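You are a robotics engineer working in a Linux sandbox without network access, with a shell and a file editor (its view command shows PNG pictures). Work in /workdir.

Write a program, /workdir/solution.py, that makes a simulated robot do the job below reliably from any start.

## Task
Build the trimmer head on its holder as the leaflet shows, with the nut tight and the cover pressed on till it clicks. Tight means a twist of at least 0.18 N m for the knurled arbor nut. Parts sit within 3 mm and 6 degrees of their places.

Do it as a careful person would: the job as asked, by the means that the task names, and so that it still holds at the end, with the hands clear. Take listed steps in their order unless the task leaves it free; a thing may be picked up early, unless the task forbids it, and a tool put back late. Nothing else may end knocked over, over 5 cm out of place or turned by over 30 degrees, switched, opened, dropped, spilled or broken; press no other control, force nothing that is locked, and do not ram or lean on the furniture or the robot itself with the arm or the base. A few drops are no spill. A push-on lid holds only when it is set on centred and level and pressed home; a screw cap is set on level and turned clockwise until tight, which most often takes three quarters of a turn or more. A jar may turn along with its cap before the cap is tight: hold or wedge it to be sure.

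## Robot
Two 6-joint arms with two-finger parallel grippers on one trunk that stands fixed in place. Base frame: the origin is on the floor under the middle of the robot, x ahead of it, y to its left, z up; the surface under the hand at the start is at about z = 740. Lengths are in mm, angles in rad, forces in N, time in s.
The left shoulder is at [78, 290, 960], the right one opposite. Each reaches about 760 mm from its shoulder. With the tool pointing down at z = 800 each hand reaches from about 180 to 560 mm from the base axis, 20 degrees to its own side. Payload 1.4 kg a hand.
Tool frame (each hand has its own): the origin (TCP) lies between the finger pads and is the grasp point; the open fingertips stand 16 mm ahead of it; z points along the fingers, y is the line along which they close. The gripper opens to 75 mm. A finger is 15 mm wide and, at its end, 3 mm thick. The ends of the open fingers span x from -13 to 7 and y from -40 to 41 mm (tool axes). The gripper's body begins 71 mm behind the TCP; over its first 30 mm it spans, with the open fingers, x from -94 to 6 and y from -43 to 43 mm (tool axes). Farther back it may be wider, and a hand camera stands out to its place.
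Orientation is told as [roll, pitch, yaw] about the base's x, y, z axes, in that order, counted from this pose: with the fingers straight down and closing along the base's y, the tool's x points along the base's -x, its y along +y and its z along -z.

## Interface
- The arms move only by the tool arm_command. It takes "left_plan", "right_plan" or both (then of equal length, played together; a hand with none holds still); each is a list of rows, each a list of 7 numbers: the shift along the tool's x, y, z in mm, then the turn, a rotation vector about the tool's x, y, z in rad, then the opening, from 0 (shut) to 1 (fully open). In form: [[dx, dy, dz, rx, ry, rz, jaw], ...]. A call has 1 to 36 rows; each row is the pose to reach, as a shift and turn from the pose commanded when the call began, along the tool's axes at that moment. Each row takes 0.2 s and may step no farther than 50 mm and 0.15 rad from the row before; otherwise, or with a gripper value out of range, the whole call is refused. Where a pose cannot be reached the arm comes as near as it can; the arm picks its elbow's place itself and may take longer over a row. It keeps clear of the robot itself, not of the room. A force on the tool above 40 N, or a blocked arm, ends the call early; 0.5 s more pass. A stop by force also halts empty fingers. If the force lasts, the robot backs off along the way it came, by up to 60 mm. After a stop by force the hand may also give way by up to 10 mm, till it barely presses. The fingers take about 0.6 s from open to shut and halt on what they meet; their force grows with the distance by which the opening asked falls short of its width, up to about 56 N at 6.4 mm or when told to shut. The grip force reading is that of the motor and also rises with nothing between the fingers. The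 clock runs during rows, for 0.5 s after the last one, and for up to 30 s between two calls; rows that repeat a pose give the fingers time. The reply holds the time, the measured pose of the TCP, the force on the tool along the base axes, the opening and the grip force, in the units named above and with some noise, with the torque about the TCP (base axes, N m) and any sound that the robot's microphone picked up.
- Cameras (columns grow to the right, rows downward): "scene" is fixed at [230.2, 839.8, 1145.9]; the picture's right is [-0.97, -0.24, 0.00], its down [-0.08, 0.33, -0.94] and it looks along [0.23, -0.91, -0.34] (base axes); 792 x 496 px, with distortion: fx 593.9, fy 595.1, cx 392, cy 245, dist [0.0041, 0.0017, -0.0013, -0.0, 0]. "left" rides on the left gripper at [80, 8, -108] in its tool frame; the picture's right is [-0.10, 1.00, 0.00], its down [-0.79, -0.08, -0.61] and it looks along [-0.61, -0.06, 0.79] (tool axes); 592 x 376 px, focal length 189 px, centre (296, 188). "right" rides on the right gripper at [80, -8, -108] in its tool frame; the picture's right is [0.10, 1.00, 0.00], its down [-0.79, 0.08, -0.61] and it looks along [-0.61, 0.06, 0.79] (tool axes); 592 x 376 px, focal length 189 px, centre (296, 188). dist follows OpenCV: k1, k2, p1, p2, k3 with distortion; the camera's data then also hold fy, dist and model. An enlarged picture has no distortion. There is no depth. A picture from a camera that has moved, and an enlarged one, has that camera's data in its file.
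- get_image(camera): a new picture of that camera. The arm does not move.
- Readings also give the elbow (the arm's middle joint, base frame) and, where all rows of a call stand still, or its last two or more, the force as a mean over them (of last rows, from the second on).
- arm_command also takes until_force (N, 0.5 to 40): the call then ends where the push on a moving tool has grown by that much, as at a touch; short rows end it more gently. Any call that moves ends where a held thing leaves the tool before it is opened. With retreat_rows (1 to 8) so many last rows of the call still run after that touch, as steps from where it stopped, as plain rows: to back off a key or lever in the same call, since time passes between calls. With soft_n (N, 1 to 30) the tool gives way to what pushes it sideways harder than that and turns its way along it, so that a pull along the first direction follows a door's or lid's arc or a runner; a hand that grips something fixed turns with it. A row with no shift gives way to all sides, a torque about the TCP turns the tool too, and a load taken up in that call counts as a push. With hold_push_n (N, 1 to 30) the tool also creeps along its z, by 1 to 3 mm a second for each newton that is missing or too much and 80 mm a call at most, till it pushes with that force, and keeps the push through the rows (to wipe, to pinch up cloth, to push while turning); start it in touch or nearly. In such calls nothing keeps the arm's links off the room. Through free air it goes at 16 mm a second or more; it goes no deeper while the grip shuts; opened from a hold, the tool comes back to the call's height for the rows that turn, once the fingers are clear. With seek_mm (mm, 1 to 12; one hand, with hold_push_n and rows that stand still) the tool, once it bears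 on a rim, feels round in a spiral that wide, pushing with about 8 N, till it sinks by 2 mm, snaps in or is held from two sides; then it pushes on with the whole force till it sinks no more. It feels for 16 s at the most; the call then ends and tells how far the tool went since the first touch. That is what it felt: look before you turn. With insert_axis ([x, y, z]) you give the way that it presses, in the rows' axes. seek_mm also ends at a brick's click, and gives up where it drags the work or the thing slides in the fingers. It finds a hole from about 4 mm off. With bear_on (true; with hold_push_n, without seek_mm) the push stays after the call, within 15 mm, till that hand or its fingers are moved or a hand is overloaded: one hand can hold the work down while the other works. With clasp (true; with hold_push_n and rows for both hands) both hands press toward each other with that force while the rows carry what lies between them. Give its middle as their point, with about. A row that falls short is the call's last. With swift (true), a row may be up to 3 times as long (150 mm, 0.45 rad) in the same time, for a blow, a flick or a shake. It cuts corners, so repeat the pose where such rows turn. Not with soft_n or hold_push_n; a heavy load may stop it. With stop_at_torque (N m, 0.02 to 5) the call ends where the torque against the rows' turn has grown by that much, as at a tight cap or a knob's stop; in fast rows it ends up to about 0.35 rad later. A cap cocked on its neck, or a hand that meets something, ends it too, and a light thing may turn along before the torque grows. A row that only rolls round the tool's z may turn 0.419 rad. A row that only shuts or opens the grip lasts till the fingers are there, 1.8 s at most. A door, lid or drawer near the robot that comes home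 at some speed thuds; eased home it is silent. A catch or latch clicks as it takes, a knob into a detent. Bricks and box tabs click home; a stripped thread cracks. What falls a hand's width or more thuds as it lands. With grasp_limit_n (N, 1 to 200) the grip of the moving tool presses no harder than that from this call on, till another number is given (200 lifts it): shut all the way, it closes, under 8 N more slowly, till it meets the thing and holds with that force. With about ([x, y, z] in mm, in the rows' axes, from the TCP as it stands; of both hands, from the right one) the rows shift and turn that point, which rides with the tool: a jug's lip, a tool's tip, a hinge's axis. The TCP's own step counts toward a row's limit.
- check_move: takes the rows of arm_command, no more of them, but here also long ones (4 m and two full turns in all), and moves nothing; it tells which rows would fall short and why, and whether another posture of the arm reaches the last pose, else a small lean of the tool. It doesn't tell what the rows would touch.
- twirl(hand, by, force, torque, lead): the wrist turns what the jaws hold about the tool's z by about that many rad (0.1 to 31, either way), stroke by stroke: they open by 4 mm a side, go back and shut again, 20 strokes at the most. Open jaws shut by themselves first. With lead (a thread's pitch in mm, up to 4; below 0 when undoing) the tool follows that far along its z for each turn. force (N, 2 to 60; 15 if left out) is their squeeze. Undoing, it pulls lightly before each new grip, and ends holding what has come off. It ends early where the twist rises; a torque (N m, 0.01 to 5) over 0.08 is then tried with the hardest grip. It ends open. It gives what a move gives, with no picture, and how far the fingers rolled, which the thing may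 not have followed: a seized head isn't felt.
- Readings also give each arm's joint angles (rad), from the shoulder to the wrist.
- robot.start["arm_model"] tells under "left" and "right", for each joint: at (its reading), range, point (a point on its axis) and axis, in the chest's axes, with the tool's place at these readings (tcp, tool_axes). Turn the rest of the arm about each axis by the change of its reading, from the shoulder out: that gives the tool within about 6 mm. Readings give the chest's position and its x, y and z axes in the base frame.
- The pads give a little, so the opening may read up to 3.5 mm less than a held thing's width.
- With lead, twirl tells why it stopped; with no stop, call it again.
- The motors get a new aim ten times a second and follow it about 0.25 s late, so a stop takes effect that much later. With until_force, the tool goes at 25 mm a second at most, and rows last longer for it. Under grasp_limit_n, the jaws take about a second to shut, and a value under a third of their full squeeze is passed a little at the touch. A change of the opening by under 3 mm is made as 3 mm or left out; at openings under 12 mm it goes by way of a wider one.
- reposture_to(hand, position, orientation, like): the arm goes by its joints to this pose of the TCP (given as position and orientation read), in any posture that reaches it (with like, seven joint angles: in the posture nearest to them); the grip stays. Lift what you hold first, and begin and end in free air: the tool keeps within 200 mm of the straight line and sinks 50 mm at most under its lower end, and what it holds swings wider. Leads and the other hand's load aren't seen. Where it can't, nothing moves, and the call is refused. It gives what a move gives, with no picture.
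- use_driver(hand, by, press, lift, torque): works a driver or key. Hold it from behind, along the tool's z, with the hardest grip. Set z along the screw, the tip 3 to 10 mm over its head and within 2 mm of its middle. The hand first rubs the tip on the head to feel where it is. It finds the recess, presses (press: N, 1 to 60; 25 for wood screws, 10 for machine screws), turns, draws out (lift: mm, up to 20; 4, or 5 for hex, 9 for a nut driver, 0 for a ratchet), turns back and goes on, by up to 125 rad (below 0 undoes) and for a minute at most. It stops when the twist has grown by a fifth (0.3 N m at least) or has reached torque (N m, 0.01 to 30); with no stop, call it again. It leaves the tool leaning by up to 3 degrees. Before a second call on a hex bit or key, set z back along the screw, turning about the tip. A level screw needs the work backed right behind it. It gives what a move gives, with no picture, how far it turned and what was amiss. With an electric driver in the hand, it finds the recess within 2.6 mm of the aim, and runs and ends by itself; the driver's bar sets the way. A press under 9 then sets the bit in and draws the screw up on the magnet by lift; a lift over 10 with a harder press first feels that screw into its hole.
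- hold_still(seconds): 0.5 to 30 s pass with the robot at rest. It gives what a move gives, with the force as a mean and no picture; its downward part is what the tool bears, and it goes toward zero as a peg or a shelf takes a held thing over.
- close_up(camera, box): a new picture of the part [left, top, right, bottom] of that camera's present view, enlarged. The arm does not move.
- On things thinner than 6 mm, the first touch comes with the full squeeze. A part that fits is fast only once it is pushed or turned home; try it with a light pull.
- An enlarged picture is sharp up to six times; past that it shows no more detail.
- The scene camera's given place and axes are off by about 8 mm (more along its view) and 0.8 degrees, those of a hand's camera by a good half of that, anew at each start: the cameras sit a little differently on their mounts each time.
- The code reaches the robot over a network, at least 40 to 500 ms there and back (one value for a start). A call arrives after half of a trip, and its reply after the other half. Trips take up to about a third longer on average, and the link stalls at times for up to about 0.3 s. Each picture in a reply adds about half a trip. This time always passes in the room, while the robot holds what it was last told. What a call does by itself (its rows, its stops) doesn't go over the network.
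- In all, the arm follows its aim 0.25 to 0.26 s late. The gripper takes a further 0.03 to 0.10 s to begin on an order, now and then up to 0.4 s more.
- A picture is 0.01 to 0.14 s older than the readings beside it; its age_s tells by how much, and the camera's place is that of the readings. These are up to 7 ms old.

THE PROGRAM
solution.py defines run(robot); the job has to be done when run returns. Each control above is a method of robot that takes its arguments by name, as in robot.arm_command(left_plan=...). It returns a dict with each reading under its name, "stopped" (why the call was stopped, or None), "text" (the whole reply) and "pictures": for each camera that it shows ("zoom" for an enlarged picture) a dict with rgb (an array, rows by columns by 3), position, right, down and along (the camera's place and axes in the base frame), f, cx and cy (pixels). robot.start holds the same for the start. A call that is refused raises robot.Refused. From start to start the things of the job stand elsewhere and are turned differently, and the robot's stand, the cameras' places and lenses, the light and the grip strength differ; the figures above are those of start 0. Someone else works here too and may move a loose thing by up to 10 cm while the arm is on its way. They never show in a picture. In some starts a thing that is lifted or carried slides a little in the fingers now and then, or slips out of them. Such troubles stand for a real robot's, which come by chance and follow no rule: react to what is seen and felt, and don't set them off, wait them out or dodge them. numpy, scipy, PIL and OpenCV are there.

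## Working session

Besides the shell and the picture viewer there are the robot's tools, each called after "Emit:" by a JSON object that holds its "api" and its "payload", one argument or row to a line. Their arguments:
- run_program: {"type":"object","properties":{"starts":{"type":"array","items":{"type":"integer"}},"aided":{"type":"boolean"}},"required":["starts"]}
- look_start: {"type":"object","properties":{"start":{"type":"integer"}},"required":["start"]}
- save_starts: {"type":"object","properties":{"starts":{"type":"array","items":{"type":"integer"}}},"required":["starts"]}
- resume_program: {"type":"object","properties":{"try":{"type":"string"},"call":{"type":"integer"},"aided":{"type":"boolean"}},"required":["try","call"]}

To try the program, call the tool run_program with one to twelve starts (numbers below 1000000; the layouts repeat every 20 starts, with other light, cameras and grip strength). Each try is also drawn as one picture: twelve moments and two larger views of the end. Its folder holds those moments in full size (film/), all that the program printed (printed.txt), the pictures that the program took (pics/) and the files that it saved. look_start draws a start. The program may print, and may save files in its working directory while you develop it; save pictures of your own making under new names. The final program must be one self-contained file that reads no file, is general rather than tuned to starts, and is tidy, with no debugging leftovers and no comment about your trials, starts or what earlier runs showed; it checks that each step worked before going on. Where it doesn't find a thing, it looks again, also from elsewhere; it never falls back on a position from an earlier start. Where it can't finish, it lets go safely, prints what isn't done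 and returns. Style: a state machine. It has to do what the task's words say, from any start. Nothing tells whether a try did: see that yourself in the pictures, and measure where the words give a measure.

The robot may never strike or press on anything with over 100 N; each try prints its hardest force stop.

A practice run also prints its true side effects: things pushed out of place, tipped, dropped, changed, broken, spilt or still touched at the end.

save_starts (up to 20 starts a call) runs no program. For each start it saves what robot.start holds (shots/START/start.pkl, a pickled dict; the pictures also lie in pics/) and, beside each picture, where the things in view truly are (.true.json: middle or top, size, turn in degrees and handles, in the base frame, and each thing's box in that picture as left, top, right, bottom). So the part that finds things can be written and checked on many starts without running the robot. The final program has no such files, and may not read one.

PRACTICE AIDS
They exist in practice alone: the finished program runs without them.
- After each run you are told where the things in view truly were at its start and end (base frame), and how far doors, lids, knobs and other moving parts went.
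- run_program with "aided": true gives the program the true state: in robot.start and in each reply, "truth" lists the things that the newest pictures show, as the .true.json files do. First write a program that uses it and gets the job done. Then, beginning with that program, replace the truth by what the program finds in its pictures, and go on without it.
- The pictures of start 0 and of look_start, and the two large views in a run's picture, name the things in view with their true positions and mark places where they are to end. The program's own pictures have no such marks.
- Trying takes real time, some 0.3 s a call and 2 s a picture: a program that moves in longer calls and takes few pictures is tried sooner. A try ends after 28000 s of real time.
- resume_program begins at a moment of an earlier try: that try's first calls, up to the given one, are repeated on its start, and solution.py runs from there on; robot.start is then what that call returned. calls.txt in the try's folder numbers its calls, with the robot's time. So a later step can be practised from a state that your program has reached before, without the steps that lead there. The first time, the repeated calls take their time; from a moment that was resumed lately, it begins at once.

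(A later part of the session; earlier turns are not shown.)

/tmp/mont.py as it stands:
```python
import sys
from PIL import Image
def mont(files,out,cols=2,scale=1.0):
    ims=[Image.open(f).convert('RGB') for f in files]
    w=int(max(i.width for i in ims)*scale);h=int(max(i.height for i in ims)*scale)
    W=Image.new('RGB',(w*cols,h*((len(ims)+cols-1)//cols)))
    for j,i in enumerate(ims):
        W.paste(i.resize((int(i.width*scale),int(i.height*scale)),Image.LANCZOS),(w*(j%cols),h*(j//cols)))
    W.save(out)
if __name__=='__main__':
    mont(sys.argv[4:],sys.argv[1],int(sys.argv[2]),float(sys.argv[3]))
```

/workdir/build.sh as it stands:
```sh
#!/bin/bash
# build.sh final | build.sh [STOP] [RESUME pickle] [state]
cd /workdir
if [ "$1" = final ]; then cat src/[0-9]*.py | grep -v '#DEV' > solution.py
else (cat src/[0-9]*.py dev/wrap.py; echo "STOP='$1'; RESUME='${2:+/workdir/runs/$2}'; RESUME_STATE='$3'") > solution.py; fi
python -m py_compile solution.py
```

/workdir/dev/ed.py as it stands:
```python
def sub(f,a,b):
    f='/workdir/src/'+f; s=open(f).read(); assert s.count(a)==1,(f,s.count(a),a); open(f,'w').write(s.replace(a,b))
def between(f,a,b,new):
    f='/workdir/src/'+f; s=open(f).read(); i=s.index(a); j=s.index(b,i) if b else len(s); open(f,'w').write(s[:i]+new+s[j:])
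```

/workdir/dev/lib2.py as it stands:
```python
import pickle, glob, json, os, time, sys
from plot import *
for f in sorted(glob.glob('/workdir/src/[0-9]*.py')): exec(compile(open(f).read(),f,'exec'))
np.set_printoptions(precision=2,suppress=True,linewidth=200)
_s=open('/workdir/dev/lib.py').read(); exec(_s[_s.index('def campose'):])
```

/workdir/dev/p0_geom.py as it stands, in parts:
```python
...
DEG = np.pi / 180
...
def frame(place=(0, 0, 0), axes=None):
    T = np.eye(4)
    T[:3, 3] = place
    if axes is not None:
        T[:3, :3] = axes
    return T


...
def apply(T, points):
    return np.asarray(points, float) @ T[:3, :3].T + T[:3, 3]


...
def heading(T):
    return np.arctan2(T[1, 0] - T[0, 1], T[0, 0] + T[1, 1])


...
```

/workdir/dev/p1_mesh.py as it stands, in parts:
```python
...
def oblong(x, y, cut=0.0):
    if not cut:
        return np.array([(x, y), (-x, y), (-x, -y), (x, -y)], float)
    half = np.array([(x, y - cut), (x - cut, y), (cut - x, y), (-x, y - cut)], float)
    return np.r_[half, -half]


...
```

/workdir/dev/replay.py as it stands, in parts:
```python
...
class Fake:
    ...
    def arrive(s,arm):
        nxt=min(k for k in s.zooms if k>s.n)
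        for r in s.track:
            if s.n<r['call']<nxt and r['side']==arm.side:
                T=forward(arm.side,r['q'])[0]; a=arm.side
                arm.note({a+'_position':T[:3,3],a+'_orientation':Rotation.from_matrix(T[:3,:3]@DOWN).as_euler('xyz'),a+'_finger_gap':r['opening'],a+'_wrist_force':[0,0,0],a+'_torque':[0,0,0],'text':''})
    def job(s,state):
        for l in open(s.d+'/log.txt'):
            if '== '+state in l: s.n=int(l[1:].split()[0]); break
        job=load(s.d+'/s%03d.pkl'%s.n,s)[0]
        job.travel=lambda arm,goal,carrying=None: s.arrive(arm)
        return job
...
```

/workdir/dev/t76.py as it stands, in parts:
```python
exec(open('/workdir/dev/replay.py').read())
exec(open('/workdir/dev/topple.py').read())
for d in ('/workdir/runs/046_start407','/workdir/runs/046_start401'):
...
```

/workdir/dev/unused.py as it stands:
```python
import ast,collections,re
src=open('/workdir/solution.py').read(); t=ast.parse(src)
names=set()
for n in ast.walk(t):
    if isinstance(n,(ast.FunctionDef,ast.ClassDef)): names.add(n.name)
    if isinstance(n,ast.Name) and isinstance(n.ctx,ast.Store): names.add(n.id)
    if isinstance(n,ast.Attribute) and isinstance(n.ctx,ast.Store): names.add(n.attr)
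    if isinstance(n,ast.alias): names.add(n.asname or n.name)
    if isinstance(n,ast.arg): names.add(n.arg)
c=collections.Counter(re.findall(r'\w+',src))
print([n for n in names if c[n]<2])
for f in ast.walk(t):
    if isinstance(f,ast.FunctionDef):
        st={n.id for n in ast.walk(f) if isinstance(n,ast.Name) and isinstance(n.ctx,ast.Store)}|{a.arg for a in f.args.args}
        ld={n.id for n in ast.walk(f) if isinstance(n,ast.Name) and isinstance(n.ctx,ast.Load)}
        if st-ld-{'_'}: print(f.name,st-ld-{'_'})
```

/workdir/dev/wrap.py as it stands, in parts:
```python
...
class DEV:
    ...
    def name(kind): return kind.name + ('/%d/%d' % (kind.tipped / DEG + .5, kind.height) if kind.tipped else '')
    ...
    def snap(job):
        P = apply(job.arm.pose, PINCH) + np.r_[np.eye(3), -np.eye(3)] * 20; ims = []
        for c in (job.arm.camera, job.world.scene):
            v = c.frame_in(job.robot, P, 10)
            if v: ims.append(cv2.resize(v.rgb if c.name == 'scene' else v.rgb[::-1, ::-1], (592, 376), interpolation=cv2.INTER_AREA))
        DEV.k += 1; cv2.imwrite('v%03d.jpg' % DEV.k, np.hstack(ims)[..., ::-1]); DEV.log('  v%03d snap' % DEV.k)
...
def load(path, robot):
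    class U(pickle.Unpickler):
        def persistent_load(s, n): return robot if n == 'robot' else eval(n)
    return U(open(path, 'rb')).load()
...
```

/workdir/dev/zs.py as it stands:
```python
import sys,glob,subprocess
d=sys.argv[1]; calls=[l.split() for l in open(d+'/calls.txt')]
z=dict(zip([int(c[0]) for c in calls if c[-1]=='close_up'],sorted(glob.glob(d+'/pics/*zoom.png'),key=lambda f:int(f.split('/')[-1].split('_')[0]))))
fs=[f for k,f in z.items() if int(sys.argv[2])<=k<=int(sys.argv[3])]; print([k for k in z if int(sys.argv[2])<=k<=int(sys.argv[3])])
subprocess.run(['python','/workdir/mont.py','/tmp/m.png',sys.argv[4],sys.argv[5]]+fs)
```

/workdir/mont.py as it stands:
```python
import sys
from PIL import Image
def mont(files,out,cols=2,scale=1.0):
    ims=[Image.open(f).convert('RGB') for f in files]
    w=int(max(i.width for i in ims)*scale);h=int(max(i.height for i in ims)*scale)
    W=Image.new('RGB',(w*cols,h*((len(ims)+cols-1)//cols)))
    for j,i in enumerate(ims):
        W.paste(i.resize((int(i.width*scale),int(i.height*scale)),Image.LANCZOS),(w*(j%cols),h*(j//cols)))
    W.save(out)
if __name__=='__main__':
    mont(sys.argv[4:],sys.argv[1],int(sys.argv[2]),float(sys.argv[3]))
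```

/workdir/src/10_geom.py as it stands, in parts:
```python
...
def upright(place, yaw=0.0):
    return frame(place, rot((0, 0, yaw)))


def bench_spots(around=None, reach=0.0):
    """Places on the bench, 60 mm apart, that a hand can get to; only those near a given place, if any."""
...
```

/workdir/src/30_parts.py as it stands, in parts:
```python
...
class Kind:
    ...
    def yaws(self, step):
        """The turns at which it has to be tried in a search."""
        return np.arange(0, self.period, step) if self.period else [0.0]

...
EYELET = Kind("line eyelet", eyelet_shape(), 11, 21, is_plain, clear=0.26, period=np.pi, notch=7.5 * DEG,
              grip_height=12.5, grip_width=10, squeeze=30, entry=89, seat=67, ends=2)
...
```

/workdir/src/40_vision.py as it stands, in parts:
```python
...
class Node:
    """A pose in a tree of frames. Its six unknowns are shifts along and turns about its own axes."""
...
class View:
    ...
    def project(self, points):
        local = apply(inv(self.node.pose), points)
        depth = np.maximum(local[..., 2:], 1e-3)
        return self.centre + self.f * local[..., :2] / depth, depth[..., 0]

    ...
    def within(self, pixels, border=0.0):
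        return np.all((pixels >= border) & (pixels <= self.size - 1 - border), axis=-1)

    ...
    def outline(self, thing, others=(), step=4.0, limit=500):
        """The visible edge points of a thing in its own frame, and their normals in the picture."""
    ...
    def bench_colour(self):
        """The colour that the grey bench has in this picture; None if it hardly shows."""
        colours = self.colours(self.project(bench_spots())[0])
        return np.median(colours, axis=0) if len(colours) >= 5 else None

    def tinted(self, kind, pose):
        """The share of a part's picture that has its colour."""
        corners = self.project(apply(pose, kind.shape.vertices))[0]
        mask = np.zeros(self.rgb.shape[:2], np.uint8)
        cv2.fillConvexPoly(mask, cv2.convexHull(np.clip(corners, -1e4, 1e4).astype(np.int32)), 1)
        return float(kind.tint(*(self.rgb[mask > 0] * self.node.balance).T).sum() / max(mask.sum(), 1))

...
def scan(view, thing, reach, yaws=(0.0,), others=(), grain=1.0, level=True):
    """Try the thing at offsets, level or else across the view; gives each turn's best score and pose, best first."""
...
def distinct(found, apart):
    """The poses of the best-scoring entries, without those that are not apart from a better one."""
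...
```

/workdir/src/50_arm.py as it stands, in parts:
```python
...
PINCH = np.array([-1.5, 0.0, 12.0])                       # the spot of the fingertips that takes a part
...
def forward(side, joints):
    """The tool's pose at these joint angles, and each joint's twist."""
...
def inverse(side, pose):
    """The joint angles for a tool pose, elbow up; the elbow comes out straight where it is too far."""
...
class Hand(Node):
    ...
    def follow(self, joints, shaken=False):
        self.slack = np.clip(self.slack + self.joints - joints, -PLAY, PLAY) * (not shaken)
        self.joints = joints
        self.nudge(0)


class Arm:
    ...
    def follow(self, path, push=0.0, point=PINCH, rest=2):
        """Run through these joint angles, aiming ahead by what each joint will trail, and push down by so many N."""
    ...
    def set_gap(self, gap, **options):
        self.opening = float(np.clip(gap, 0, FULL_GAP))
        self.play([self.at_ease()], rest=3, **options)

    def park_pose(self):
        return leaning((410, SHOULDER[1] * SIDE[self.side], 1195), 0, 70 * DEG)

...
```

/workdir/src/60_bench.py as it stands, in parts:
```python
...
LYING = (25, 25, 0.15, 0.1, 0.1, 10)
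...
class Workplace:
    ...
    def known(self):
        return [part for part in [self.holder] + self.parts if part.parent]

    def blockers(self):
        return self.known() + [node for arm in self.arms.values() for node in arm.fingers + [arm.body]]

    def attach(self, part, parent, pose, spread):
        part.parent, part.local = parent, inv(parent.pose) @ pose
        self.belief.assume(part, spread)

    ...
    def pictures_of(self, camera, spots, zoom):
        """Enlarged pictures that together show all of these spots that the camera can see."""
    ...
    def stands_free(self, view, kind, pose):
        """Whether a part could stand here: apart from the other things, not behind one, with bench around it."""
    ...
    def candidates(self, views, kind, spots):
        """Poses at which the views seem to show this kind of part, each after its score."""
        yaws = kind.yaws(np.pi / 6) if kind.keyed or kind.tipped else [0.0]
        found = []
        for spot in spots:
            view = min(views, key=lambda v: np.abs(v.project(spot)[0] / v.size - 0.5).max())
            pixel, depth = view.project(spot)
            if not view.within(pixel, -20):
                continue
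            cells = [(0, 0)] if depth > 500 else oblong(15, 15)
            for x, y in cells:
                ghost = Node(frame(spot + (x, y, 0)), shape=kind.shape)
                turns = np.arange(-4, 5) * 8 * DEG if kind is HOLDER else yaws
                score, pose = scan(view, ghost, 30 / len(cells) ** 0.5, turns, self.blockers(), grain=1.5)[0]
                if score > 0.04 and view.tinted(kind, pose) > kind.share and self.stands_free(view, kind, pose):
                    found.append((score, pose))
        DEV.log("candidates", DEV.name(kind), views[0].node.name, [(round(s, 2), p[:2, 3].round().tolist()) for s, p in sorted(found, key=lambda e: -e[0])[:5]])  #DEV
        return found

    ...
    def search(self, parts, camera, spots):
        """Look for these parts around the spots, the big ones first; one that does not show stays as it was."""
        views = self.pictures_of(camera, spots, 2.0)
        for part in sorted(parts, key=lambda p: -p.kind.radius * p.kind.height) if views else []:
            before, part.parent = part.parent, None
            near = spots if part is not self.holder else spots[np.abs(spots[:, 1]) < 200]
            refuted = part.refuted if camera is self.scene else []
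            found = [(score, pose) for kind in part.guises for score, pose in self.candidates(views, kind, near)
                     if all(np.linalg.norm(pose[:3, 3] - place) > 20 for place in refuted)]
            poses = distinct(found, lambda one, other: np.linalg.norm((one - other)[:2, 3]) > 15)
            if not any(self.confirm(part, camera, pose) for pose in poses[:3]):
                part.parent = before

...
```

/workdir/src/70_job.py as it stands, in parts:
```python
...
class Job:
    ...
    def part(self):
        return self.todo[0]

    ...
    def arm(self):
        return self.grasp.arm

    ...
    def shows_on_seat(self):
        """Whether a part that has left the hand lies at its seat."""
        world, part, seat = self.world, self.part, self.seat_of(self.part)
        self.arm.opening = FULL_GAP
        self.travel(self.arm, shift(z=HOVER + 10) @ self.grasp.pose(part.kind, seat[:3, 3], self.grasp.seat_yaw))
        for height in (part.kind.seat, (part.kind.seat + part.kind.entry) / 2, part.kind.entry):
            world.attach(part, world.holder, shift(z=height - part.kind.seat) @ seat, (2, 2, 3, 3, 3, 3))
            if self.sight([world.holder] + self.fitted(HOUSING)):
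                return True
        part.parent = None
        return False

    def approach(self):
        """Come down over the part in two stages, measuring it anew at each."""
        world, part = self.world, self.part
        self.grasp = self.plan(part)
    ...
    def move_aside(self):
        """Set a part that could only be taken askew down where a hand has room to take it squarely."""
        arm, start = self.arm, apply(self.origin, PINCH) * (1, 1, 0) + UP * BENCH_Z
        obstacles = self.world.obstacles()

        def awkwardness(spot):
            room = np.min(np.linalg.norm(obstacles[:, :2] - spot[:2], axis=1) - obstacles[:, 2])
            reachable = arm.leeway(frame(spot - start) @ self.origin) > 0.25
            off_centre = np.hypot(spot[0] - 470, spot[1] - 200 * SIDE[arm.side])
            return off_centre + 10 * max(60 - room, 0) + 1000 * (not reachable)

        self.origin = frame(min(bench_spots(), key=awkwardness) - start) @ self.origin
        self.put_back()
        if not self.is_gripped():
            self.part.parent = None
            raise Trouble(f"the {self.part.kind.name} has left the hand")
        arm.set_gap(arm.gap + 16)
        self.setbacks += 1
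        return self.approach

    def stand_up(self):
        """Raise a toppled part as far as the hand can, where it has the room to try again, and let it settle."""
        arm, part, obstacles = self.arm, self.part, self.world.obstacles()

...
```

View /tmp/m1.png

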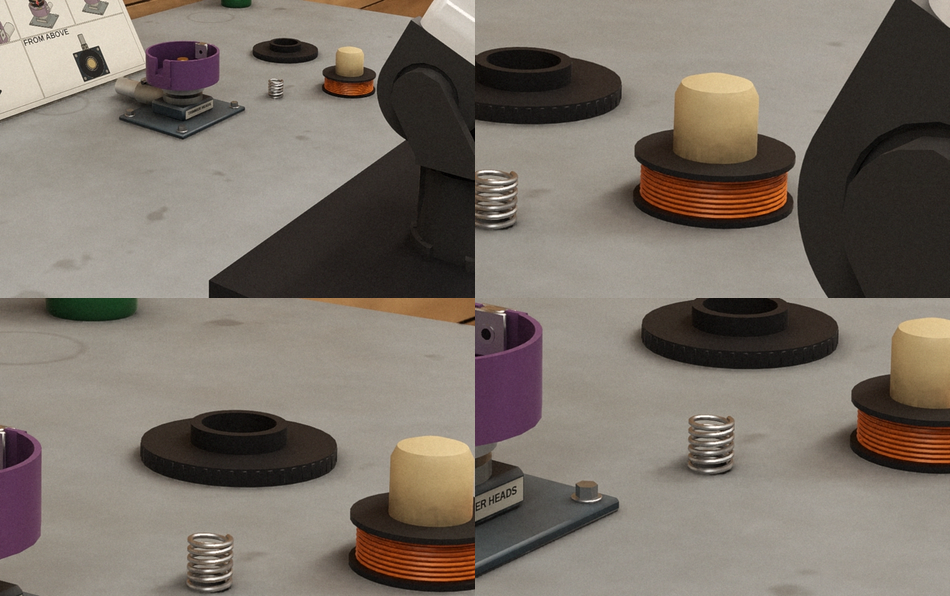

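View /tmp/m.png

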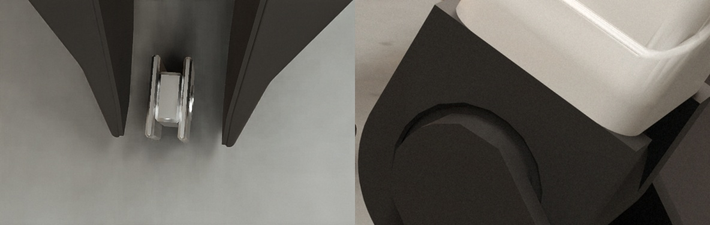

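```bash
cd /workdir && d=runs/047_start407; python dev/zs.py $d 596 600 2 0.6; sed -n '594,604p' $d/calls.txt
```

```text
[596, 598, 599, 600]
594 1501.1 s close_up
595 1502.4 s close_up
596 1503.6 s close_up
597 1507.0 s arm_command
598 1507.2 s close_up
599 1507.6 s close_up
600 1507.9 s close_up
601 1530.5 s close_up
602 1531.7 s close_up
603 1533.1 s close_up
604 1537.1 s arm_command
```

View /tmp/m.png

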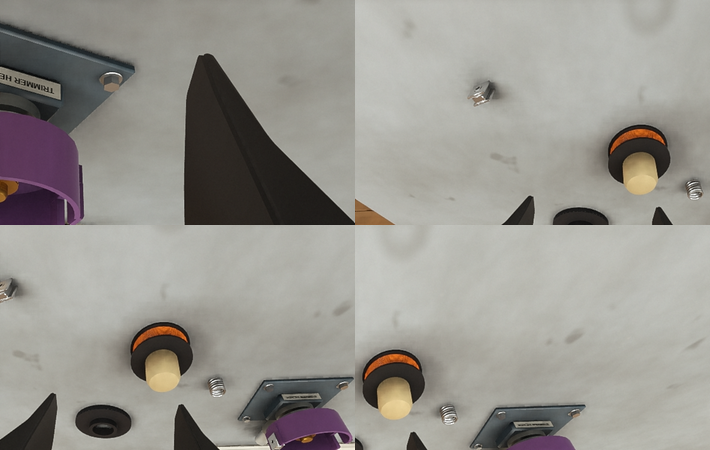

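```bash
cd /workdir && cat > dev/t77.py <<'E'
exec(open('/workdir/dev/replay.py').read())
exec(open('/workdir/dev/topple.py').read())
d='/workdir/runs/047_start407'
f=Fake(d); job=load(d+'/s540.pkl',f)[0]; w=job.world; arm=w.arms['right']; f.n=596; f.arrive(arm)
spots=bench_spots(arm.camera.pose[:3,3],340); views=w.pictures_of(arm.camera,spots,2.0); kind=EYELET
print(len(views), arm.camera.pose[:3,3])
for spot in spots:
    if np.linalg.norm(spot[:2]-(330,-390))>70: continue
    view = min(views, key=lambda v: np.abs(v.project(spot)[0] / v.size - 0.5).max())
    print(spot, views.index(view), view.project(spot), view.size)
    for x,y in oblong(15,15):
        ghost = Node(frame(spot + (x, y, 0)), shape=kind.shape)
        for grain,step in ((1.5,30),(1.5,15),(1.0,15)):
            score, pose = scan(view, ghost, 15, kind.yaws(step*DEG), w.blockers(), grain=grain)[0]
            if score>0.02: print('   ',grain,step,round(score,3),pose[:2,3],round(heading(pose)/DEG),round(view.tinted(kind,pose),2),w.stands_free(view,kind,pose), view.bench_colour())
E
python dev/t77.py
```

```text
3 [ 227.56 -265.48  981.32]
[ 330. -450.  740.] 0 (array([142.03, 144.3 ]), array(234.13)) [592 376]
    1.0 15 0.022 [ 345. -420.] 15 1.0 True [170.33 169.22 160.28]
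[ 270. -390.  740.] 0 (array([174.09,   1.  ]), array(178.49)) [592 376]
[ 330. -390.  740.] 0 (array([234.12, 137.05]), array(228.5)) [592 376]
    1.5 30 0.056 [ 337.5 -390. ] 120 1.0 True [170.33 169.22 160.28]
    1.5 15 0.056 [ 337.5 -390. ] 120 1.0 True [170.33 169.22 160.28]
    1.0 15 0.04 [ 337. -389.] 120 1.0 True [170.33 169.22 160.28]
    1.5 30 0.043 [ 325.5 -385.5] 60 1.0 True [170.33 169.22 160.28]
    1.5 15 0.043 [ 325.5 -385.5] 60 1.0 True [170.33 169.22 160.28]
    1.0 15 0.041 [ 328. -389.] 30 1.0 True [170.33 169.22 160.28]
    1.5 30 0.049 [ 330.  -403.5] 0 1.0 True [170.33 169.22 160.28]
    1.5 15 0.059 [ 328.5 -402. ] 45 1.0 True [170.33 169.22 160.28]
    1.0 15 0.048 [ 328. -401.] 45 1.0 True [170.33 169.22 160.28]
    1.5 30 0.064 [ 331.5 -403.5] 0 1.0 True [170.33 169.22 160.28]
    1.5 15 0.099 [ 334.5 -403.5] 15 1.0 True [170.33 169.22 160.28]
    1.0 15 0.142 [ 335. -404.] 15 1.0 True [170.33 169.22 160.28]
[ 390. -390.  740.] 0 (array([272.59, 224.25]), array(278.5)) [592 376]
[ 330. -330.  740.] 0 (array([330.87, 129.43]), array(222.86)) [592 376]
```

```bash
cd /workdir && cat > dev/t78.py <<'E'
import os; os.environ['OMP_NUM_THREADS']='1'; os.environ['OPENBLAS_NUM_THREADS']='1'
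exec(open('/workdir/dev/replay.py').read())
exec(open('/workdir/dev/topple.py').read())
cv2.setNumThreads(1)
from multiprocessing import Pool
V=((1.5,30),(1.5,15),(1.0,15),(1.2,10))
def cands(w,views,kind,spots,grain,step):
    yaws = kind.yaws(step*DEG) if kind.keyed else [0.0]; found=[]
    for spot in spots:
        view = min(views, key=lambda v: np.abs(v.project(spot)[0] / v.size - 0.5).max())
        if not view.within(view.project(spot)[0], -20): continue
        for x,y in oblong(15,15):
            score, pose = scan(view, Node(frame(spot + (x, y, 0)), shape=kind.shape), 15, yaws, w.blockers(), grain=grain)[0]
            if score > 0.04 and view.tinted(kind, pose) > kind.share and w.stands_free(view, kind, pose): found.append((score,pose))
    return found
def one(a):
    d,n,call,side=a
    f=Fake(d); job=load(d+'/s%03d.pkl'%n,f)[0]; w=job.world; arm=w.arms[side]
    for o in w.arms.values(): o.hand.follow(inverse(o.side,o.park_pose()))
    f.n=call-1; f.arrive(arm); out=[]
    spots=bench_spots(arm.camera.pose[:3,3],340); views=w.pictures_of(arm.camera,spots,2.0)
    for p in w.known():
        if p.parent is w.bench and p.kind.radius<20 and p is not job.part and np.linalg.norm(spots-p.place,axis=1).min()<40 and any(len(v.outline(p,w.blockers())[0])>0.8*len(v.outline(p)[0])>30 for v in views):
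            place=p.place; p.parent=None; r=[]
            for g,s in V:
                c=cands(w,views,p.kind,spots,g,s); t=max([x for x,q in c if np.linalg.norm(q[:3,3]-place)<15],default=0)
                rank=len(distinct([e for e in c if e[0]>t],lambda a,b:np.linalg.norm((a-b)[:2,3])>15)); r.append('%.2f#%-2d'%(t,rank))
            p.parent=w.bench; out.append('%s %d %s dist %3.0f  '%(d[-12:],call,p.kind.name[-6:],np.linalg.norm(place-arm.camera.pose[:3,3]))+' '.join(r))
    return out
if __name__=='__main__':
    jobs=[]
    for d in ('046_start406','045_start405','046_start407','046_start402'):
        d='/workdir/runs/'+d; f=Fake(d); S=sorted(int(x[-8:-4].strip('s/')) for x in glob.glob(d+'/s[0-9]*.pkl')); k=0
        for r in f.track:
            T=forward(r['side'],r['q'])[0]
            if abs(np.arccos(-T[2,2])/DEG-20)<7 and 885<apply(T,PINCH)[2]<915 and r['opening']==75 and r['call']+1 in f.zooms and r['call']+2 in f.zooms and k<9:
                jobs.append((d,max(s for s in S if s<r['call']),r['call'],r['side'])); k+=1
    print(len(jobs))
    with Pool(2,maxtasksperchild=1) as p:
        for o in p.imap(one,jobs):
            for l in o: print(l,flush=True)
E
timeout 570 python dev/t78.py
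```

```text
27
046_start406 230 eyelet dist 444  0.11#0  0.11#0  0.11#0  0.11#0 
046_start406 230 eyelet dist 345  0.11#0  0.11#0  0.15#0  0.15#0 
046_start406 230 spring dist 383  0.11#0  0.11#0  0.11#0  0.12#0 
046_start406 233 eyelet dist 391  0.00#11 0.00#14 0.15#0  0.06#7 
046_start406 237 eyelet dist 333  0.08#0  0.08#2  0.13#0  0.12#0 
046_start406 237 eyelet dist 276  0.08#0  0.08#2  0.09#0  0.10#0 
046_start406 237 spring dist 339  0.07#0  0.07#0  0.12#0  0.08#0 
046_start406 242 eyelet dist 358  0.06#4  0.06#7  0.06#6  0.06#8 
046_start406 242 eyelet dist 344  0.00#17 0.00#22 0.04#20 0.04#17
046_start406 246 eyelet dist 294  0.08#1  0.08#1  0.11#0  0.08#1 
046_start406 252 eyelet dist 425  0.09#1  0.09#1  0.09#1  0.09#1 
046_start406 252 spring dist 350  0.11#0  0.11#0  0.11#0  0.11#0 
046_start406 257 spring dist 419  0.07#0  0.07#0  0.12#0  0.12#0 
046_start406 293 eyelet dist 462  0.12#0  0.12#0  0.12#0  0.11#0 
046_start406 293 eyelet dist 359  0.11#0  0.11#0  0.14#0  0.14#0 
046_start406 293 spring dist 392  0.10#0  0.10#0  0.11#0  0.10#0 
046_start406 298 eyelet dist 403  0.06#8  0.06#10 0.06#11 0.06#10
045_start405 64 eyelet dist 332  0.06#2  0.06#3  0.10#2  0.09#3 
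045_start405 102 eyelet dist 330  0.07#3  0.07#3  0.09#1  0.09#3 
045_start405 131 eyelet dist 354  0.07#5  0.07#4  0.09#2  0.08#3 
045_start405 436 eyelet dist 326  0.00#27 0.08#5  0.10#1  0.10#1 
045_start405 451 eyelet dist 343  0.06#4  0.08#2  0.10#1  0.10#1 
045_start405 466 eyelet dist 343  0.08#3  0.09#1  0.11#0  0.11#0 
045_start405 480 eyelet dist 325  0.06#6  0.08#2  0.12#0  0.08#2 
045_start405 495 eyelet dist 351  0.08#2  0.09#1  0.11#0  0.10#1 
045_start405 509 eyelet dist 331  0.06#7  0.08#4  0.10#2  0.09#2 
046_start407 622 spring dist 445  0.00#2  0.00#2  0.00#3  0.00#5 
```

```bash
cd /workdir && PYTHONPATH=dev python - <<'E'
from ed import *
sub('60_bench.py','''        yaws = kind.yaws(np.pi / 6) if kind.keyed or kind.tipped else [0.0]
        found = []
''','''        close = views[0].node is not self.scene
        cells, step = (oblong(15, 15), 15 * DEG) if close else ([(0, 0)], 30 * DEG)
        yaws = kind.yaws(step) if kind.keyed or kind.tipped else [0.0]
        found, grain = [], 1.0 if close and kind.radius < 20 else 1.5
''')
sub('60_bench.py','''            pixel, depth = view.project(spot)
            if not view.within(pixel, -20):
                continue
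            cells = [(0, 0)] if depth > 500 else oblong(15, 15)
''','''            if not view.within(view.project(spot)[0], -20):
                continue
''')
sub('60_bench.py','turns, self.blockers(), grain=1.5)[0]','turns, self.blockers(), grain)[0]')
sub('60_bench.py','for pose in poses[:3]):','for pose in poses[:4]):')
sub('70_job.py','''        part.parent = None
        arm.set_gap(arm.gap + 16)
        DEV.snap(self)  #DEV
        self.setbacks += 0.5
        return self.find
''','''        arm.set_gap(arm.gap + 16)
        DEV.snap(self)  #DEV
        part.kind, part.shape = part.guises[0], part.guises[0].shape
        self.world.attach(part, self.world.bench, upright((*spot[:2], self.world.bench.pose[2, 3]), yaw), LYING)
        self.setbacks += 0.5
        return self.approach
''')
E
grep -n "def upright" -A4 src/10_geom.py; ./tbuild.sh False
```

```text
78:def upright(place, yaw=0.0):
79-    return frame(place, rot((0, 0, yaw)))
80-
81-
82-def bench_spots(around=None, reach=0.0):
```

Emit:
{"api": "run_program", "payload": {
  "starts": [407,405,409,410]
}}

```text
start 407: the program ran to its end; ended at 1616 s after 743 calls; force stops 0; side effects: none; picture: runs/048_start407/film.png
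truly, at the start (base frame, mm): guard cup middle [473.0, 126.0, 746.0], turned -117.0 degrees; spool housing middle [584.0, 273.0, 759.0], turned -100.0 degrees; line eyelet middle [512.0, 194.0, 751.0], turned -65.0 degrees; line eyelet middle [596.0, 139.0, 751.0], turned -58.0 degrees; spool spring middle [495.0, -137.0, 752.0], turned -113.0 degrees; wound spool middle [428.0, -227.0, 771.0], turned -93.0 degrees; knurled arbor nut middle [413.0, -108.0, 751.0], turned -122.0 degrees; spool cover middle [600.0, -324.0, 750.0], turned -76.0 degrees
truly, at the end (base frame, mm): guard cup middle [549.0, 0.0, 784.0], turned -135.0 degrees; spool housing middle [550.0, 0.0, 810.0], turned -88.0 degrees; line eyelet middle [551.0, -45.0, 818.0], turned 92.0 degrees; line eyelet middle [548.0, 45.0, 818.0], turned 92.0 degrees; spool spring middle [549.0, -1.0, 823.0], turned 177.0 degrees; wound spool middle [550.0, 0.0, 831.0], turned -63.0 degrees; knurled arbor nut middle [550.0, 0.0, 806.0], turned -100.0 degrees; spool cover middle [550.0, 0.0, 833.0], turned -27.0 degrees
setback: the fingers have not got the arbor nut
setback: stopped in row 4 (right hand): the held thing left the tool; the commanded pose is now the measured one
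the trimmer head is built

start 405: the program ran to its end; ended at 1809 s after 793 calls; force stops 0; side effects: none; picture: runs/048_start405/film.png
truly, at the start (base frame, mm): guard cup middle [374.0, 24.0, 746.0], turned -107.0 degrees; spool housing middle [599.0, 334.0, 759.0], turned -103.0 degrees; line eyelet middle [616.0, 210.0, 751.0], turned -93.0 degrees; line eyelet middle [456.0, 130.0, 751.0], turned -91.0 degrees; spool spring middle [514.0, -123.0, 752.0], turned -92.0 degrees; wound spool middle [411.0, -238.0, 771.0], turned -81.0 degrees; knurled arbor nut middle [468.0, -107.0, 751.0], turned -55.0 degrees; spool cover middle [565.0, -266.0, 750.0], turned -90.0 degrees
truly, at the end (base frame, mm): guard cup middle [550.0, 0.0, 784.0], turned -88.0 degrees; spool housing middle [550.0, 0.0, 810.0], turned -88.0 degrees; line eyelet middle [552.0, -45.0, 818.0], turned 92.0 degrees; spool spring middle [549.0, 0.0, 823.0], turned 0.0 degrees; wound spool middle [549.0, 0.0, 831.0], turned -57.0 degrees; knurled arbor nut middle [550.0, 0.0, 806.0], turned 17.0 degrees; spool cover middle [550.0, 0.0, 833.0], turned -86.0 degrees
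setback: stopped in row 5 (left hand): the held thing left the tool; the commanded pose is now the measured one
setback: the spool cover is not where it was seen
the trimmer head is built

start 409: the program ran to its end; ended at 2029 s after 873 calls; force stops 0; side effects: none; picture: runs/048_start409/film.png
truly, at the start (base frame, mm): guard cup middle [470.0, 178.0, 746.0], turned -118.0 degrees; spool housing middle [562.0, 313.0, 759.0], turned -98.0 degrees; line eyelet middle [617.0, 176.0, 751.0], turned -69.0 degrees; line eyelet middle [426.0, 53.0, 751.0], turned -128.0 degrees; spool spring middle [545.0, -142.0, 752.0], turned -115.0 degrees; wound spool middle [423.0, -240.0, 771.0], turned -77.0 degrees; knurled arbor nut middle [456.0, -14.0, 751.0], turned -107.0 degrees; spool cover middle [562.0, -240.0, 750.0], turned -92.0 degrees
truly, at the end (base frame, mm): guard cup middle [549.0, 0.0, 784.0], turned -136.0 degrees; spool housing middle [550.0, 0.0, 810.0], turned -88.0 degrees; line eyelet middle [551.0, -45.0, 818.0], turned -89.0 degrees; line eyelet middle [549.0, 45.0, 818.0], turned -88.0 degrees; spool spring middle [550.0, 0.0, 823.0], turned 4.0 degrees; wound spool middle [550.0, 0.0, 831.0], turned -48.0 degrees; knurled arbor nut middle [550.0, 0.0, 806.0], turned 135.0 degrees; spool cover middle [550.0, 0.0, 833.0], turned -68.0 degrees
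the trimmer head is built

start 410: the program ran to its end; ended at 1586 s after 766 calls; force stops 0; side effects: none; picture: runs/048_start410/film.png
truly, at the start (base frame, mm): guard cup middle [343.0, 104.0, 746.0], turned -116.0 degrees; spool housing middle [380.0, 270.0, 759.0], turned -67.0 degrees; line eyelet middle [516.0, 155.0, 751.0], turned -61.0 degrees; line eyelet middle [463.0, 14.0, 751.0], turned -114.0 degrees; spool spring middle [527.0, -124.0, 752.0], turned -104.0 degrees; wound spool middle [446.0, -289.0, 771.0], turned -113.0 degrees; knurled arbor nut middle [444.0, -150.0, 751.0], turned -63.0 degrees; spool cover middle [584.0, -290.0, 750.0], turned -85.0 degrees
truly, at the end (base frame, mm): guard cup middle [550.0, 0.0, 784.0], turned -152.0 degrees; spool housing middle [550.0, 0.0, 810.0], turned -88.0 degrees; line eyelet middle [552.0, -45.0, 818.0], turned -88.0 degrees; line eyelet middle [548.0, 45.0, 818.0], turned 92.0 degrees; spool spring middle [549.0, 0.0, 823.0], turned -29.0 degrees; wound spool middle [550.0, 0.0, 831.0], turned -83.0 degrees; knurled arbor nut middle [550.0, 0.0, 806.0], turned 6.0 degrees; spool cover middle [550.0, 0.0, 833.0], turned -54.0 degrees
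the trimmer head is built
```

```bash
cd /workdir && rm -rf src_048 && cp -r src src_048 && ./build.sh final && python dev/unused.py; awk 'length>120{print FILENAME": "FNR}' solution.py; grep -n "DEV\|open(\|pickle\|traceback\|start [0-9]" solution.py; wc solution.py; sed -n 1,40p solution.py; df -h /workdir | tail -1
```

```text
[]
 1897 11007 92301 solution.py
"""Builds the trimmer head on its holder: guard cup, housing, nut, two eyelets, spring, spool and cover.

The outlines of the parts are fitted to the pictures of the scene's and the hands' cameras. One Kalman filter keeps
the places of the parts along with the errors of the cameras and of the arms' joints, so that a held part is steered
against the holder as both are seen. The job itself is the state machine in class Job.
"""

import re
from contextlib import contextmanager
from dataclasses import dataclass, replace
from functools import cache
from itertools import product

import cv2
import numpy as np
from scipy.spatial.transform import Rotation

# ---------------------------------------------------------------- geometry (mm, rad)

BENCH_Z = 740.0
SHOULDER = np.array([60.0, 300.0, 960.0])
UP = np.array([0.0, 0.0, 1.0])
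DOWN = np.diag([-1.0, 1.0, -1.0])
DEG = np.pi / 180
SIDE = {"left": 1, "right": -1}


def rot(vector):
    return cv2.Rodrigues(np.asarray(vector, float))[0]


def rotvec(matrix):
    return Rotation.from_matrix(matrix).as_rotvec()


def frame(place=(0, 0, 0), axes=None):
    T = np.eye(4)
    T[:3, 3] = place
    if axes is not None:
        T[:3, :3] = axes
/dev/vda        252G  6.0G   76G   8% /
```

Emit:
{"api": "run_program", "payload": {
  "starts": [20000,21001,22002,23003,24004,25005,26006,27007,28008,29009,30010,31011]
}}

```text
start 20000: the program ran to its end; ended at 1011 s after 507 calls; force stops 0; side effects: none; picture: runs/049_start20000/film.png
truly, at the start (base frame, mm): guard cup middle [448.0, 108.0, 746.0], turned -91.0 degrees; spool housing middle [482.0, 333.0, 759.0], turned -50.0 degrees; line eyelet middle [545.0, 173.0, 751.0], turned -68.0 degrees; line eyelet middle [665.0, 86.0, 751.0], turned -74.0 degrees; spool spring middle [521.0, -133.0, 752.0], turned -92.0 degrees; wound spool middle [449.0, -283.0, 771.0], turned -116.0 degrees; knurled arbor nut middle [415.0, -178.0, 751.0], turned -53.0 degrees; spool cover middle [615.0, -283.0, 750.0], turned -111.0 degrees
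truly, at the end (base frame, mm): guard cup middle [550.0, 0.0, 784.0], turned -93.0 degrees; spool housing middle [550.0, 0.0, 810.0], turned -88.0 degrees; line eyelet middle [548.0, 45.0, 818.0], turned -88.0 degrees; line eyelet middle [551.0, -45.0, 818.0], turned -88.0 degrees; spool spring middle [549.0, -1.0, 823.0], turned -72.0 degrees; wound spool middle [549.0, 0.0, 831.0], turned -90.0 degrees; knurled arbor nut middle [550.0, 0.0, 806.0], turned -25.0 degrees; spool cover middle [550.0, 0.0, 833.0], turned -81.0 degrees
the trimmer head is built

start 21001: the program ran to its end; ended at 1111 s after 589 calls; force stops 0; side effects: none; picture: runs/049_start21001/film.png
truly, at the start (base frame, mm): guard cup middle [358.0, 84.0, 746.0], turned -53.0 degrees; spool housing middle [411.0, 304.0, 759.0], turned -51.0 degrees; line eyelet middle [471.0, 197.0, 751.0], turned -100.0 degrees; line eyelet middle [584.0, 145.0, 751.0], turned -64.0 degrees; spool spring middle [421.0, -19.0, 752.0], turned -71.0 degrees; wound spool middle [466.0, -265.0, 771.0], turned -100.0 degrees; knurled arbor nut middle [440.0, -165.0, 751.0], turned -115.0 degrees; spool cover middle [673.0, -280.0, 750.0], turned -126.0 degrees
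truly, at the end (base frame, mm): guard cup middle [550.0, 0.0, 784.0], turned -44.0 degrees; spool housing middle [550.0, 0.0, 810.0], turned -88.0 degrees; line eyelet middle [552.0, -45.0, 818.0], turned -88.0 degrees; line eyelet middle [548.0, 45.0, 818.0], turned -88.0 degrees; spool spring middle [550.0, 0.0, 823.0], turned -52.0 degrees; wound spool middle [549.0, 0.0, 831.0], turned -89.0 degrees; knurled arbor nut middle [550.0, 0.0, 806.0], turned -86.0 degrees; spool cover middle [550.0, 0.0, 833.0], turned -96.0 degrees
setback: stopped in row 4 (right hand): the held thing left the tool; the commanded pose is now the measured one
setback: stopped in row 1 (right hand): the held thing left the tool; the commanded pose is now the measured one
the trimmer head is built

start 22002: the program ran to its end; ended at 1021 s after 507 calls; force stops 0; side effects: none; picture: runs/049_start22002/film.png
truly, at the start (base frame, mm): guard cup middle [407.0, 183.0, 746.0], turned -107.0 degrees; spool housing middle [433.0, 313.0, 759.0], turned -100.0 degrees; line eyelet middle [575.0, 210.0, 751.0], turned -106.0 degrees; line eyelet middle [551.0, 107.0, 751.0], turned -101.0 degrees; spool spring middle [527.0, -137.0, 752.0], turned -84.0 degrees; wound spool middle [404.0, -234.0, 771.0], turned -83.0 degrees; knurled arbor nut middle [378.0, -30.0, 751.0], turned -106.0 degrees; spool cover middle [555.0, -314.0, 750.0], turned -99.0 degrees
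truly, at the end (base frame, mm): guard cup middle [549.0, 0.0, 784.0], turned -133.0 degrees; spool housing middle [550.0, 0.0, 810.0], turned -88.0 degrees; line eyelet middle [551.0, -45.0, 818.0], turned -87.0 degrees; line eyelet middle [548.0, 45.0, 818.0], turned -88.0 degrees; spool spring middle [549.0, 0.0, 823.0], turned -58.0 degrees; wound spool middle [550.0, 0.0, 831.0], turned -62.0 degrees; knurled arbor nut middle [550.0, 0.0, 806.0], turned -101.0 degrees; spool cover middle [550.0, 0.0, 833.0], turned -64.0 degrees
the trimmer head is built

start 23003: the program ran to its end; ended at 1112 s after 516 calls; force stops 0; side effects: none; picture: runs/049_start23003/film.png
truly, at the start (base frame, mm): guard cup middle [376.0, 86.0, 746.0], turned -98.0 degrees; spool housing middle [492.0, 307.0, 759.0], turned -92.0 degrees; line eyelet middle [481.0, 178.0, 751.0], turned -99.0 degrees; line eyelet middle [589.0, 141.0, 751.0], turned -68.0 degrees; spool spring middle [451.0, -39.0, 752.0], turned -123.0 degrees; wound spool middle [465.0, -288.0, 771.0], turned -110.0 degrees; knurled arbor nut middle [391.0, -112.0, 751.0], turned -121.0 degrees; spool cover middle [613.0, -312.0, 750.0], turned -62.0 degrees
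truly, at the end (base frame, mm): guard cup middle [549.0, 0.0, 784.0], turned -103.0 degrees; spool housing middle [550.0, 0.0, 810.0], turned -88.0 degrees; line eyelet middle [548.0, 45.0, 818.0], turned -88.0 degrees; line eyelet middle [551.0, -45.0, 818.0], turned -88.0 degrees; spool spring middle [549.0, 0.0, 823.0], turned -127.0 degrees; wound spool middle [549.0, 0.0, 831.0], turned -74.0 degrees; knurled arbor nut middle [550.0, 0.0, 806.0], turned -131.0 degrees; spool cover middle [550.0, 0.0, 833.0], turned -32.0 degrees
the trimmer head is built

start 24004: the program ran to its end; ended at 1008 s after 550 calls; force stops 0; side effects: none; picture: runs/049_start24004/film.png
truly, at the start (base frame, mm): guard cup middle [350.0, 112.0, 746.0], turned -96.0 degrees; spool housing middle [471.0, 319.0, 759.0], turned -75.0 degrees; line eyelet middle [591.0, 117.0, 751.0], turned -93.0 degrees; line eyelet middle [491.0, 94.0, 751.0], turned -112.0 degrees; spool spring middle [464.0, -71.0, 752.0], turned -58.0 degrees; wound spool middle [408.0, -275.0, 771.0], turned -109.0 degrees; knurled arbor nut middle [495.0, -195.0, 751.0], turned -126.0 degrees; spool cover middle [615.0, -232.0, 750.0], turned -93.0 degrees
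truly, at the end (base frame, mm): guard cup middle [550.0, 0.0, 784.0], turned -118.0 degrees; spool housing middle [550.0, 0.0, 810.0], turned -89.0 degrees; line eyelet middle [551.0, -45.0, 818.0], turned -89.0 degrees; line eyelet middle [550.0, 45.0, 818.0], turned -90.0 degrees; spool spring middle [549.0, 0.0, 823.0], turned -66.0 degrees; wound spool middle [551.0, 0.0, 831.0], turned -92.0 degrees; knurled arbor nut middle [550.0, 0.0, 806.0], turned -72.0 degrees; spool cover middle [550.0, 0.0, 833.0], turned -70.0 degrees
the trimmer head is built

start 25005: the program ran to its end; ended at 1178 s after 605 calls; force stops 0; side effects: none; picture: runs/049_start25005/film.png
truly, at the start (base frame, mm): guard cup middle [374.0, 24.0, 746.0], turned -107.0 degrees; spool housing middle [599.0, 334.0, 759.0], turned -103.0 degrees; line eyelet middle [616.0, 210.0, 751.0], turned -93.0 degrees; line eyelet middle [456.0, 130.0, 751.0], turned -91.0 degrees; spool spring middle [514.0, -123.0, 752.0], turned -92.0 degrees; wound spool middle [411.0, -238.0, 771.0], turned -81.0 degrees; knurled arbor nut middle [468.0, -107.0, 751.0], turned -55.0 degrees; spool cover middle [565.0, -266.0, 750.0], turned -90.0 degrees
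truly, at the end (base frame, mm): guard cup middle [549.0, 0.0, 784.0], turned -139.0 degrees; spool housing middle [550.0, 0.0, 810.0], turned -88.0 degrees; line eyelet middle [549.0, 45.0, 818.0], turned -88.0 degrees; line eyelet middle [551.0, -45.0, 818.0], turned -88.0 degrees; spool spring middle [551.0, 0.0, 823.0], turned -65.0 degrees; wound spool middle [550.0, 0.0, 831.0], turned -57.0 degrees; knurled arbor nut middle [550.0, 0.0, 806.0], turned -27.0 degrees; spool cover middle [550.0, 0.0, 833.0], turned -69.0 degrees
setback: stopped in row 5 (right hand): the held thing left the tool; the commanded pose is now the measured one
setback: stopped in row 4 (left hand): the held thing left the tool; the commanded pose is now the measured one
the trimmer head is built

start 26006: the program ran to its end; ended at 1126 s after 581 calls; force stops 0; side effects: none; picture: runs/049_start26006/film.png
truly, at the start (base frame, mm): guard cup middle [358.0, 92.0, 746.0], turned -68.0 degrees; spool housing middle [486.0, 329.0, 759.0], turned -114.0 degrees; line eyelet middle [582.0, 209.0, 751.0], turned -63.0 degrees; line eyelet middle [449.0, 121.0, 751.0], turned -56.0 degrees; spool spring middle [437.0, -14.0, 752.0], turned -90.0 degrees; wound spool middle [414.0, -276.0, 771.0], turned -84.0 degrees; knurled arbor nut middle [333.0, -24.0, 751.0], turned -130.0 degrees; spool cover middle [648.0, -232.0, 750.0], turned -116.0 degrees
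truly, at the end (base frame, mm): guard cup middle [549.0, 0.0, 784.0], turned -76.0 degrees; spool housing middle [550.0, 0.0, 810.0], turned -88.0 degrees; line eyelet middle [551.0, -45.0, 818.0], turned -88.0 degrees; line eyelet middle [549.0, 45.0, 818.0], turned -88.0 degrees; spool spring middle [549.0, 0.0, 823.0], turned -80.0 degrees; wound spool middle [549.0, 0.0, 831.0], turned -60.0 degrees; knurled arbor nut middle [550.0, 0.0, 806.0], turned -114.0 degrees; spool cover middle [550.0, 0.0, 833.0], turned -108.0 degrees
setback: the spool cover is gone from under the hand
the trimmer head is built

start 27007: the program ran to its end; ended at 1216 s after 581 calls; force stops 0; side effects: none; picture: runs/049_start27007/film.png
truly, at the start (base frame, mm): guard cup middle [473.0, 126.0, 746.0], turned -117.0 degrees; spool housing middle [584.0, 273.0, 759.0], turned -100.0 degrees; line eyelet middle [512.0, 194.0, 751.0], turned -65.0 degrees; line eyelet middle [596.0, 139.0, 751.0], turned -58.0 degrees; spool spring middle [495.0, -137.0, 752.0], turned -113.0 degrees; wound spool middle [428.0, -227.0, 771.0], turned -93.0 degrees; knurled arbor nut middle [413.0, -108.0, 751.0], turned -122.0 degrees; spool cover middle [601.0, -324.0, 750.0], turned -76.0 degrees
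truly, at the end (base frame, mm): guard cup middle [550.0, 0.0, 784.0], turned -134.0 degrees; spool housing middle [550.0, 0.0, 810.0], turned -88.0 degrees; line eyelet middle [548.0, 45.0, 818.0], turned -88.0 degrees; spool spring middle [549.0, 0.0, 823.0], turned -85.0 degrees; wound spool middle [549.0, 0.0, 831.0], turned -68.0 degrees; knurled arbor nut middle [550.0, 0.0, 806.0], turned -103.0 degrees; spool cover middle [550.0, 0.0, 833.0], turned -45.0 degrees
setback: the spool spring is not home
the trimmer head is built

start 28008: the program ran to its end; ended at 1436 s after 725 calls; force stops 0; side effects: none; picture: runs/049_start28008/film.png
truly, at the start (base frame, mm): guard cup middle [347.0, 98.0, 746.0], turned -118.0 degrees; spool housing middle [401.0, 288.0, 759.0], turned -73.0 degrees; line eyelet middle [463.0, 179.0, 751.0], turned -112.0 degrees; line eyelet middle [531.0, 168.0, 751.0], turned -112.0 degrees; spool spring middle [454.0, -80.0, 752.0], turned -59.0 degrees; wound spool middle [438.0, -281.0, 771.0], turned -110.0 degrees; knurled arbor nut middle [394.0, -84.0, 751.0], turned -99.0 degrees; spool cover middle [602.0, -321.0, 750.0], turned -120.0 degrees
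truly, at the end (base frame, mm): guard cup middle [549.0, 0.0, 784.0], turned -133.0 degrees; spool housing middle [550.0, 0.0, 810.0], turned -88.0 degrees; line eyelet middle [551.0, -46.0, 818.0], turned -88.0 degrees; line eyelet middle [548.0, 45.0, 818.0], turned -88.0 degrees; spool spring middle [550.0, 0.0, 823.0], turned -63.0 degrees; wound spool middle [550.0, -1.0, 831.0], turned -74.0 degrees; knurled arbor nut middle [550.0, 0.0, 806.0], turned -70.0 degrees; spool cover middle [550.0, 0.0, 833.0], turned -102.0 degrees
setback: stopped in row 11 (right hand): the arm was blocked; the commanded pose is now the measured one
the trimmer head is built

start 29009: the program ran to its end; ended at 1030 s after 534 calls; force stops 0; side effects: none; picture: runs/049_start29009/film.png
truly, at the start (base frame, mm): guard cup middle [470.0, 178.0, 746.0], turned -118.0 degrees; spool housing middle [562.0, 314.0, 759.0], turned -98.0 degrees; line eyelet middle [617.0, 176.0, 751.0], turned -69.0 degrees; line eyelet middle [426.0, 53.0, 751.0], turned -128.0 degrees; spool spring middle [545.0, -142.0, 752.0], turned -115.0 degrees; wound spool middle [423.0, -240.0, 771.0], turned -77.0 degrees; knurled arbor nut middle [456.0, -14.0, 751.0], turned -107.0 degrees; spool cover middle [562.0, -239.0, 750.0], turned -92.0 degrees
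truly, at the end (base frame, mm): guard cup middle [549.0, 0.0, 784.0], turned -134.0 degrees; spool housing middle [550.0, 0.0, 810.0], turned -88.0 degrees; line eyelet middle [548.0, 45.0, 818.0], turned -88.0 degrees; line eyelet middle [552.0, -45.0, 818.0], turned -88.0 degrees; spool spring middle [549.0, 0.0, 823.0], turned -86.0 degrees; wound spool middle [550.0, 0.0, 831.0], turned -48.0 degrees; knurled arbor nut middle [550.0, 0.0, 806.0], turned -85.0 degrees; spool cover middle [550.0, 0.0, 833.0], turned -68.0 degrees
the trimmer head is built

start 30010: the program ran to its end; ended at 973 s after 527 calls; force stops 0; side effects: none; picture: runs/049_start30010/film.png
truly, at the start (base frame, mm): guard cup middle [343.0, 104.0, 746.0], turned -116.0 degrees; spool housing middle [380.0, 270.0, 759.0], turned -67.0 degrees; line eyelet middle [516.0, 155.0, 751.0], turned -61.0 degrees; line eyelet middle [463.0, 14.0, 751.0], turned -114.0 degrees; spool spring middle [527.0, -124.0, 752.0], turned -104.0 degrees; wound spool middle [446.0, -289.0, 771.0], turned -113.0 degrees; knurled arbor nut middle [444.0, -149.0, 751.0], turned -63.0 degrees; spool cover middle [584.0, -290.0, 750.0], turned -85.0 degrees
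truly, at the end (base frame, mm): guard cup middle [550.0, 0.0, 784.0], turned -153.0 degrees; spool housing middle [550.0, 0.0, 810.0], turned -90.0 degrees; line eyelet middle [549.0, -46.0, 818.0], turned -90.0 degrees; spool spring middle [549.0, 0.0, 823.0], turned -71.0 degrees; wound spool middle [549.0, -1.0, 831.0], turned -82.0 degrees; knurled arbor nut middle [550.0, 0.0, 806.0], turned -40.0 degrees; spool cover middle [550.0, 0.0, 833.0], turned -54.0 degrees
the trimmer head is built

start 31011: the program ran to its end; ended at 1203 s after 660 calls; force stops 0; side effects: none; picture: runs/049_start31011/film.png
truly, at the start (base frame, mm): guard cup middle [372.0, 78.0, 746.0], turned -73.0 degrees; spool housing middle [441.0, 199.0, 759.0], turned -42.0 degrees; line eyelet middle [457.0, 96.0, 751.0], turned -101.0 degrees; line eyelet middle [560.0, 163.0, 751.0], turned -76.0 degrees; spool spring middle [598.0, -172.0, 752.0], turned -117.0 degrees; wound spool middle [441.0, -261.0, 771.0], turned -65.0 degrees; knurled arbor nut middle [342.0, -50.0, 751.0], turned -108.0 degrees; spool cover middle [704.0, -285.0, 750.0], turned -102.0 degrees
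truly, at the end (base frame, mm): guard cup middle [549.0, 0.0, 784.0], turned -73.0 degrees; spool housing middle [550.0, 0.0, 810.0], turned -88.0 degrees; line eyelet middle [548.0, 45.0, 818.0], turned -88.0 degrees; line eyelet middle [552.0, -46.0, 818.0], turned -88.0 degrees; spool spring middle [549.0, 0.0, 823.0], turned -85.0 degrees; wound spool middle [549.0, -1.0, 831.0], turned -40.0 degrees; knurled arbor nut middle [550.0, 0.0, 806.0], turned -135.0 degrees; spool cover middle [550.0, 0.0, 833.0], turned -72.0 degrees
the trimmer head is built
```

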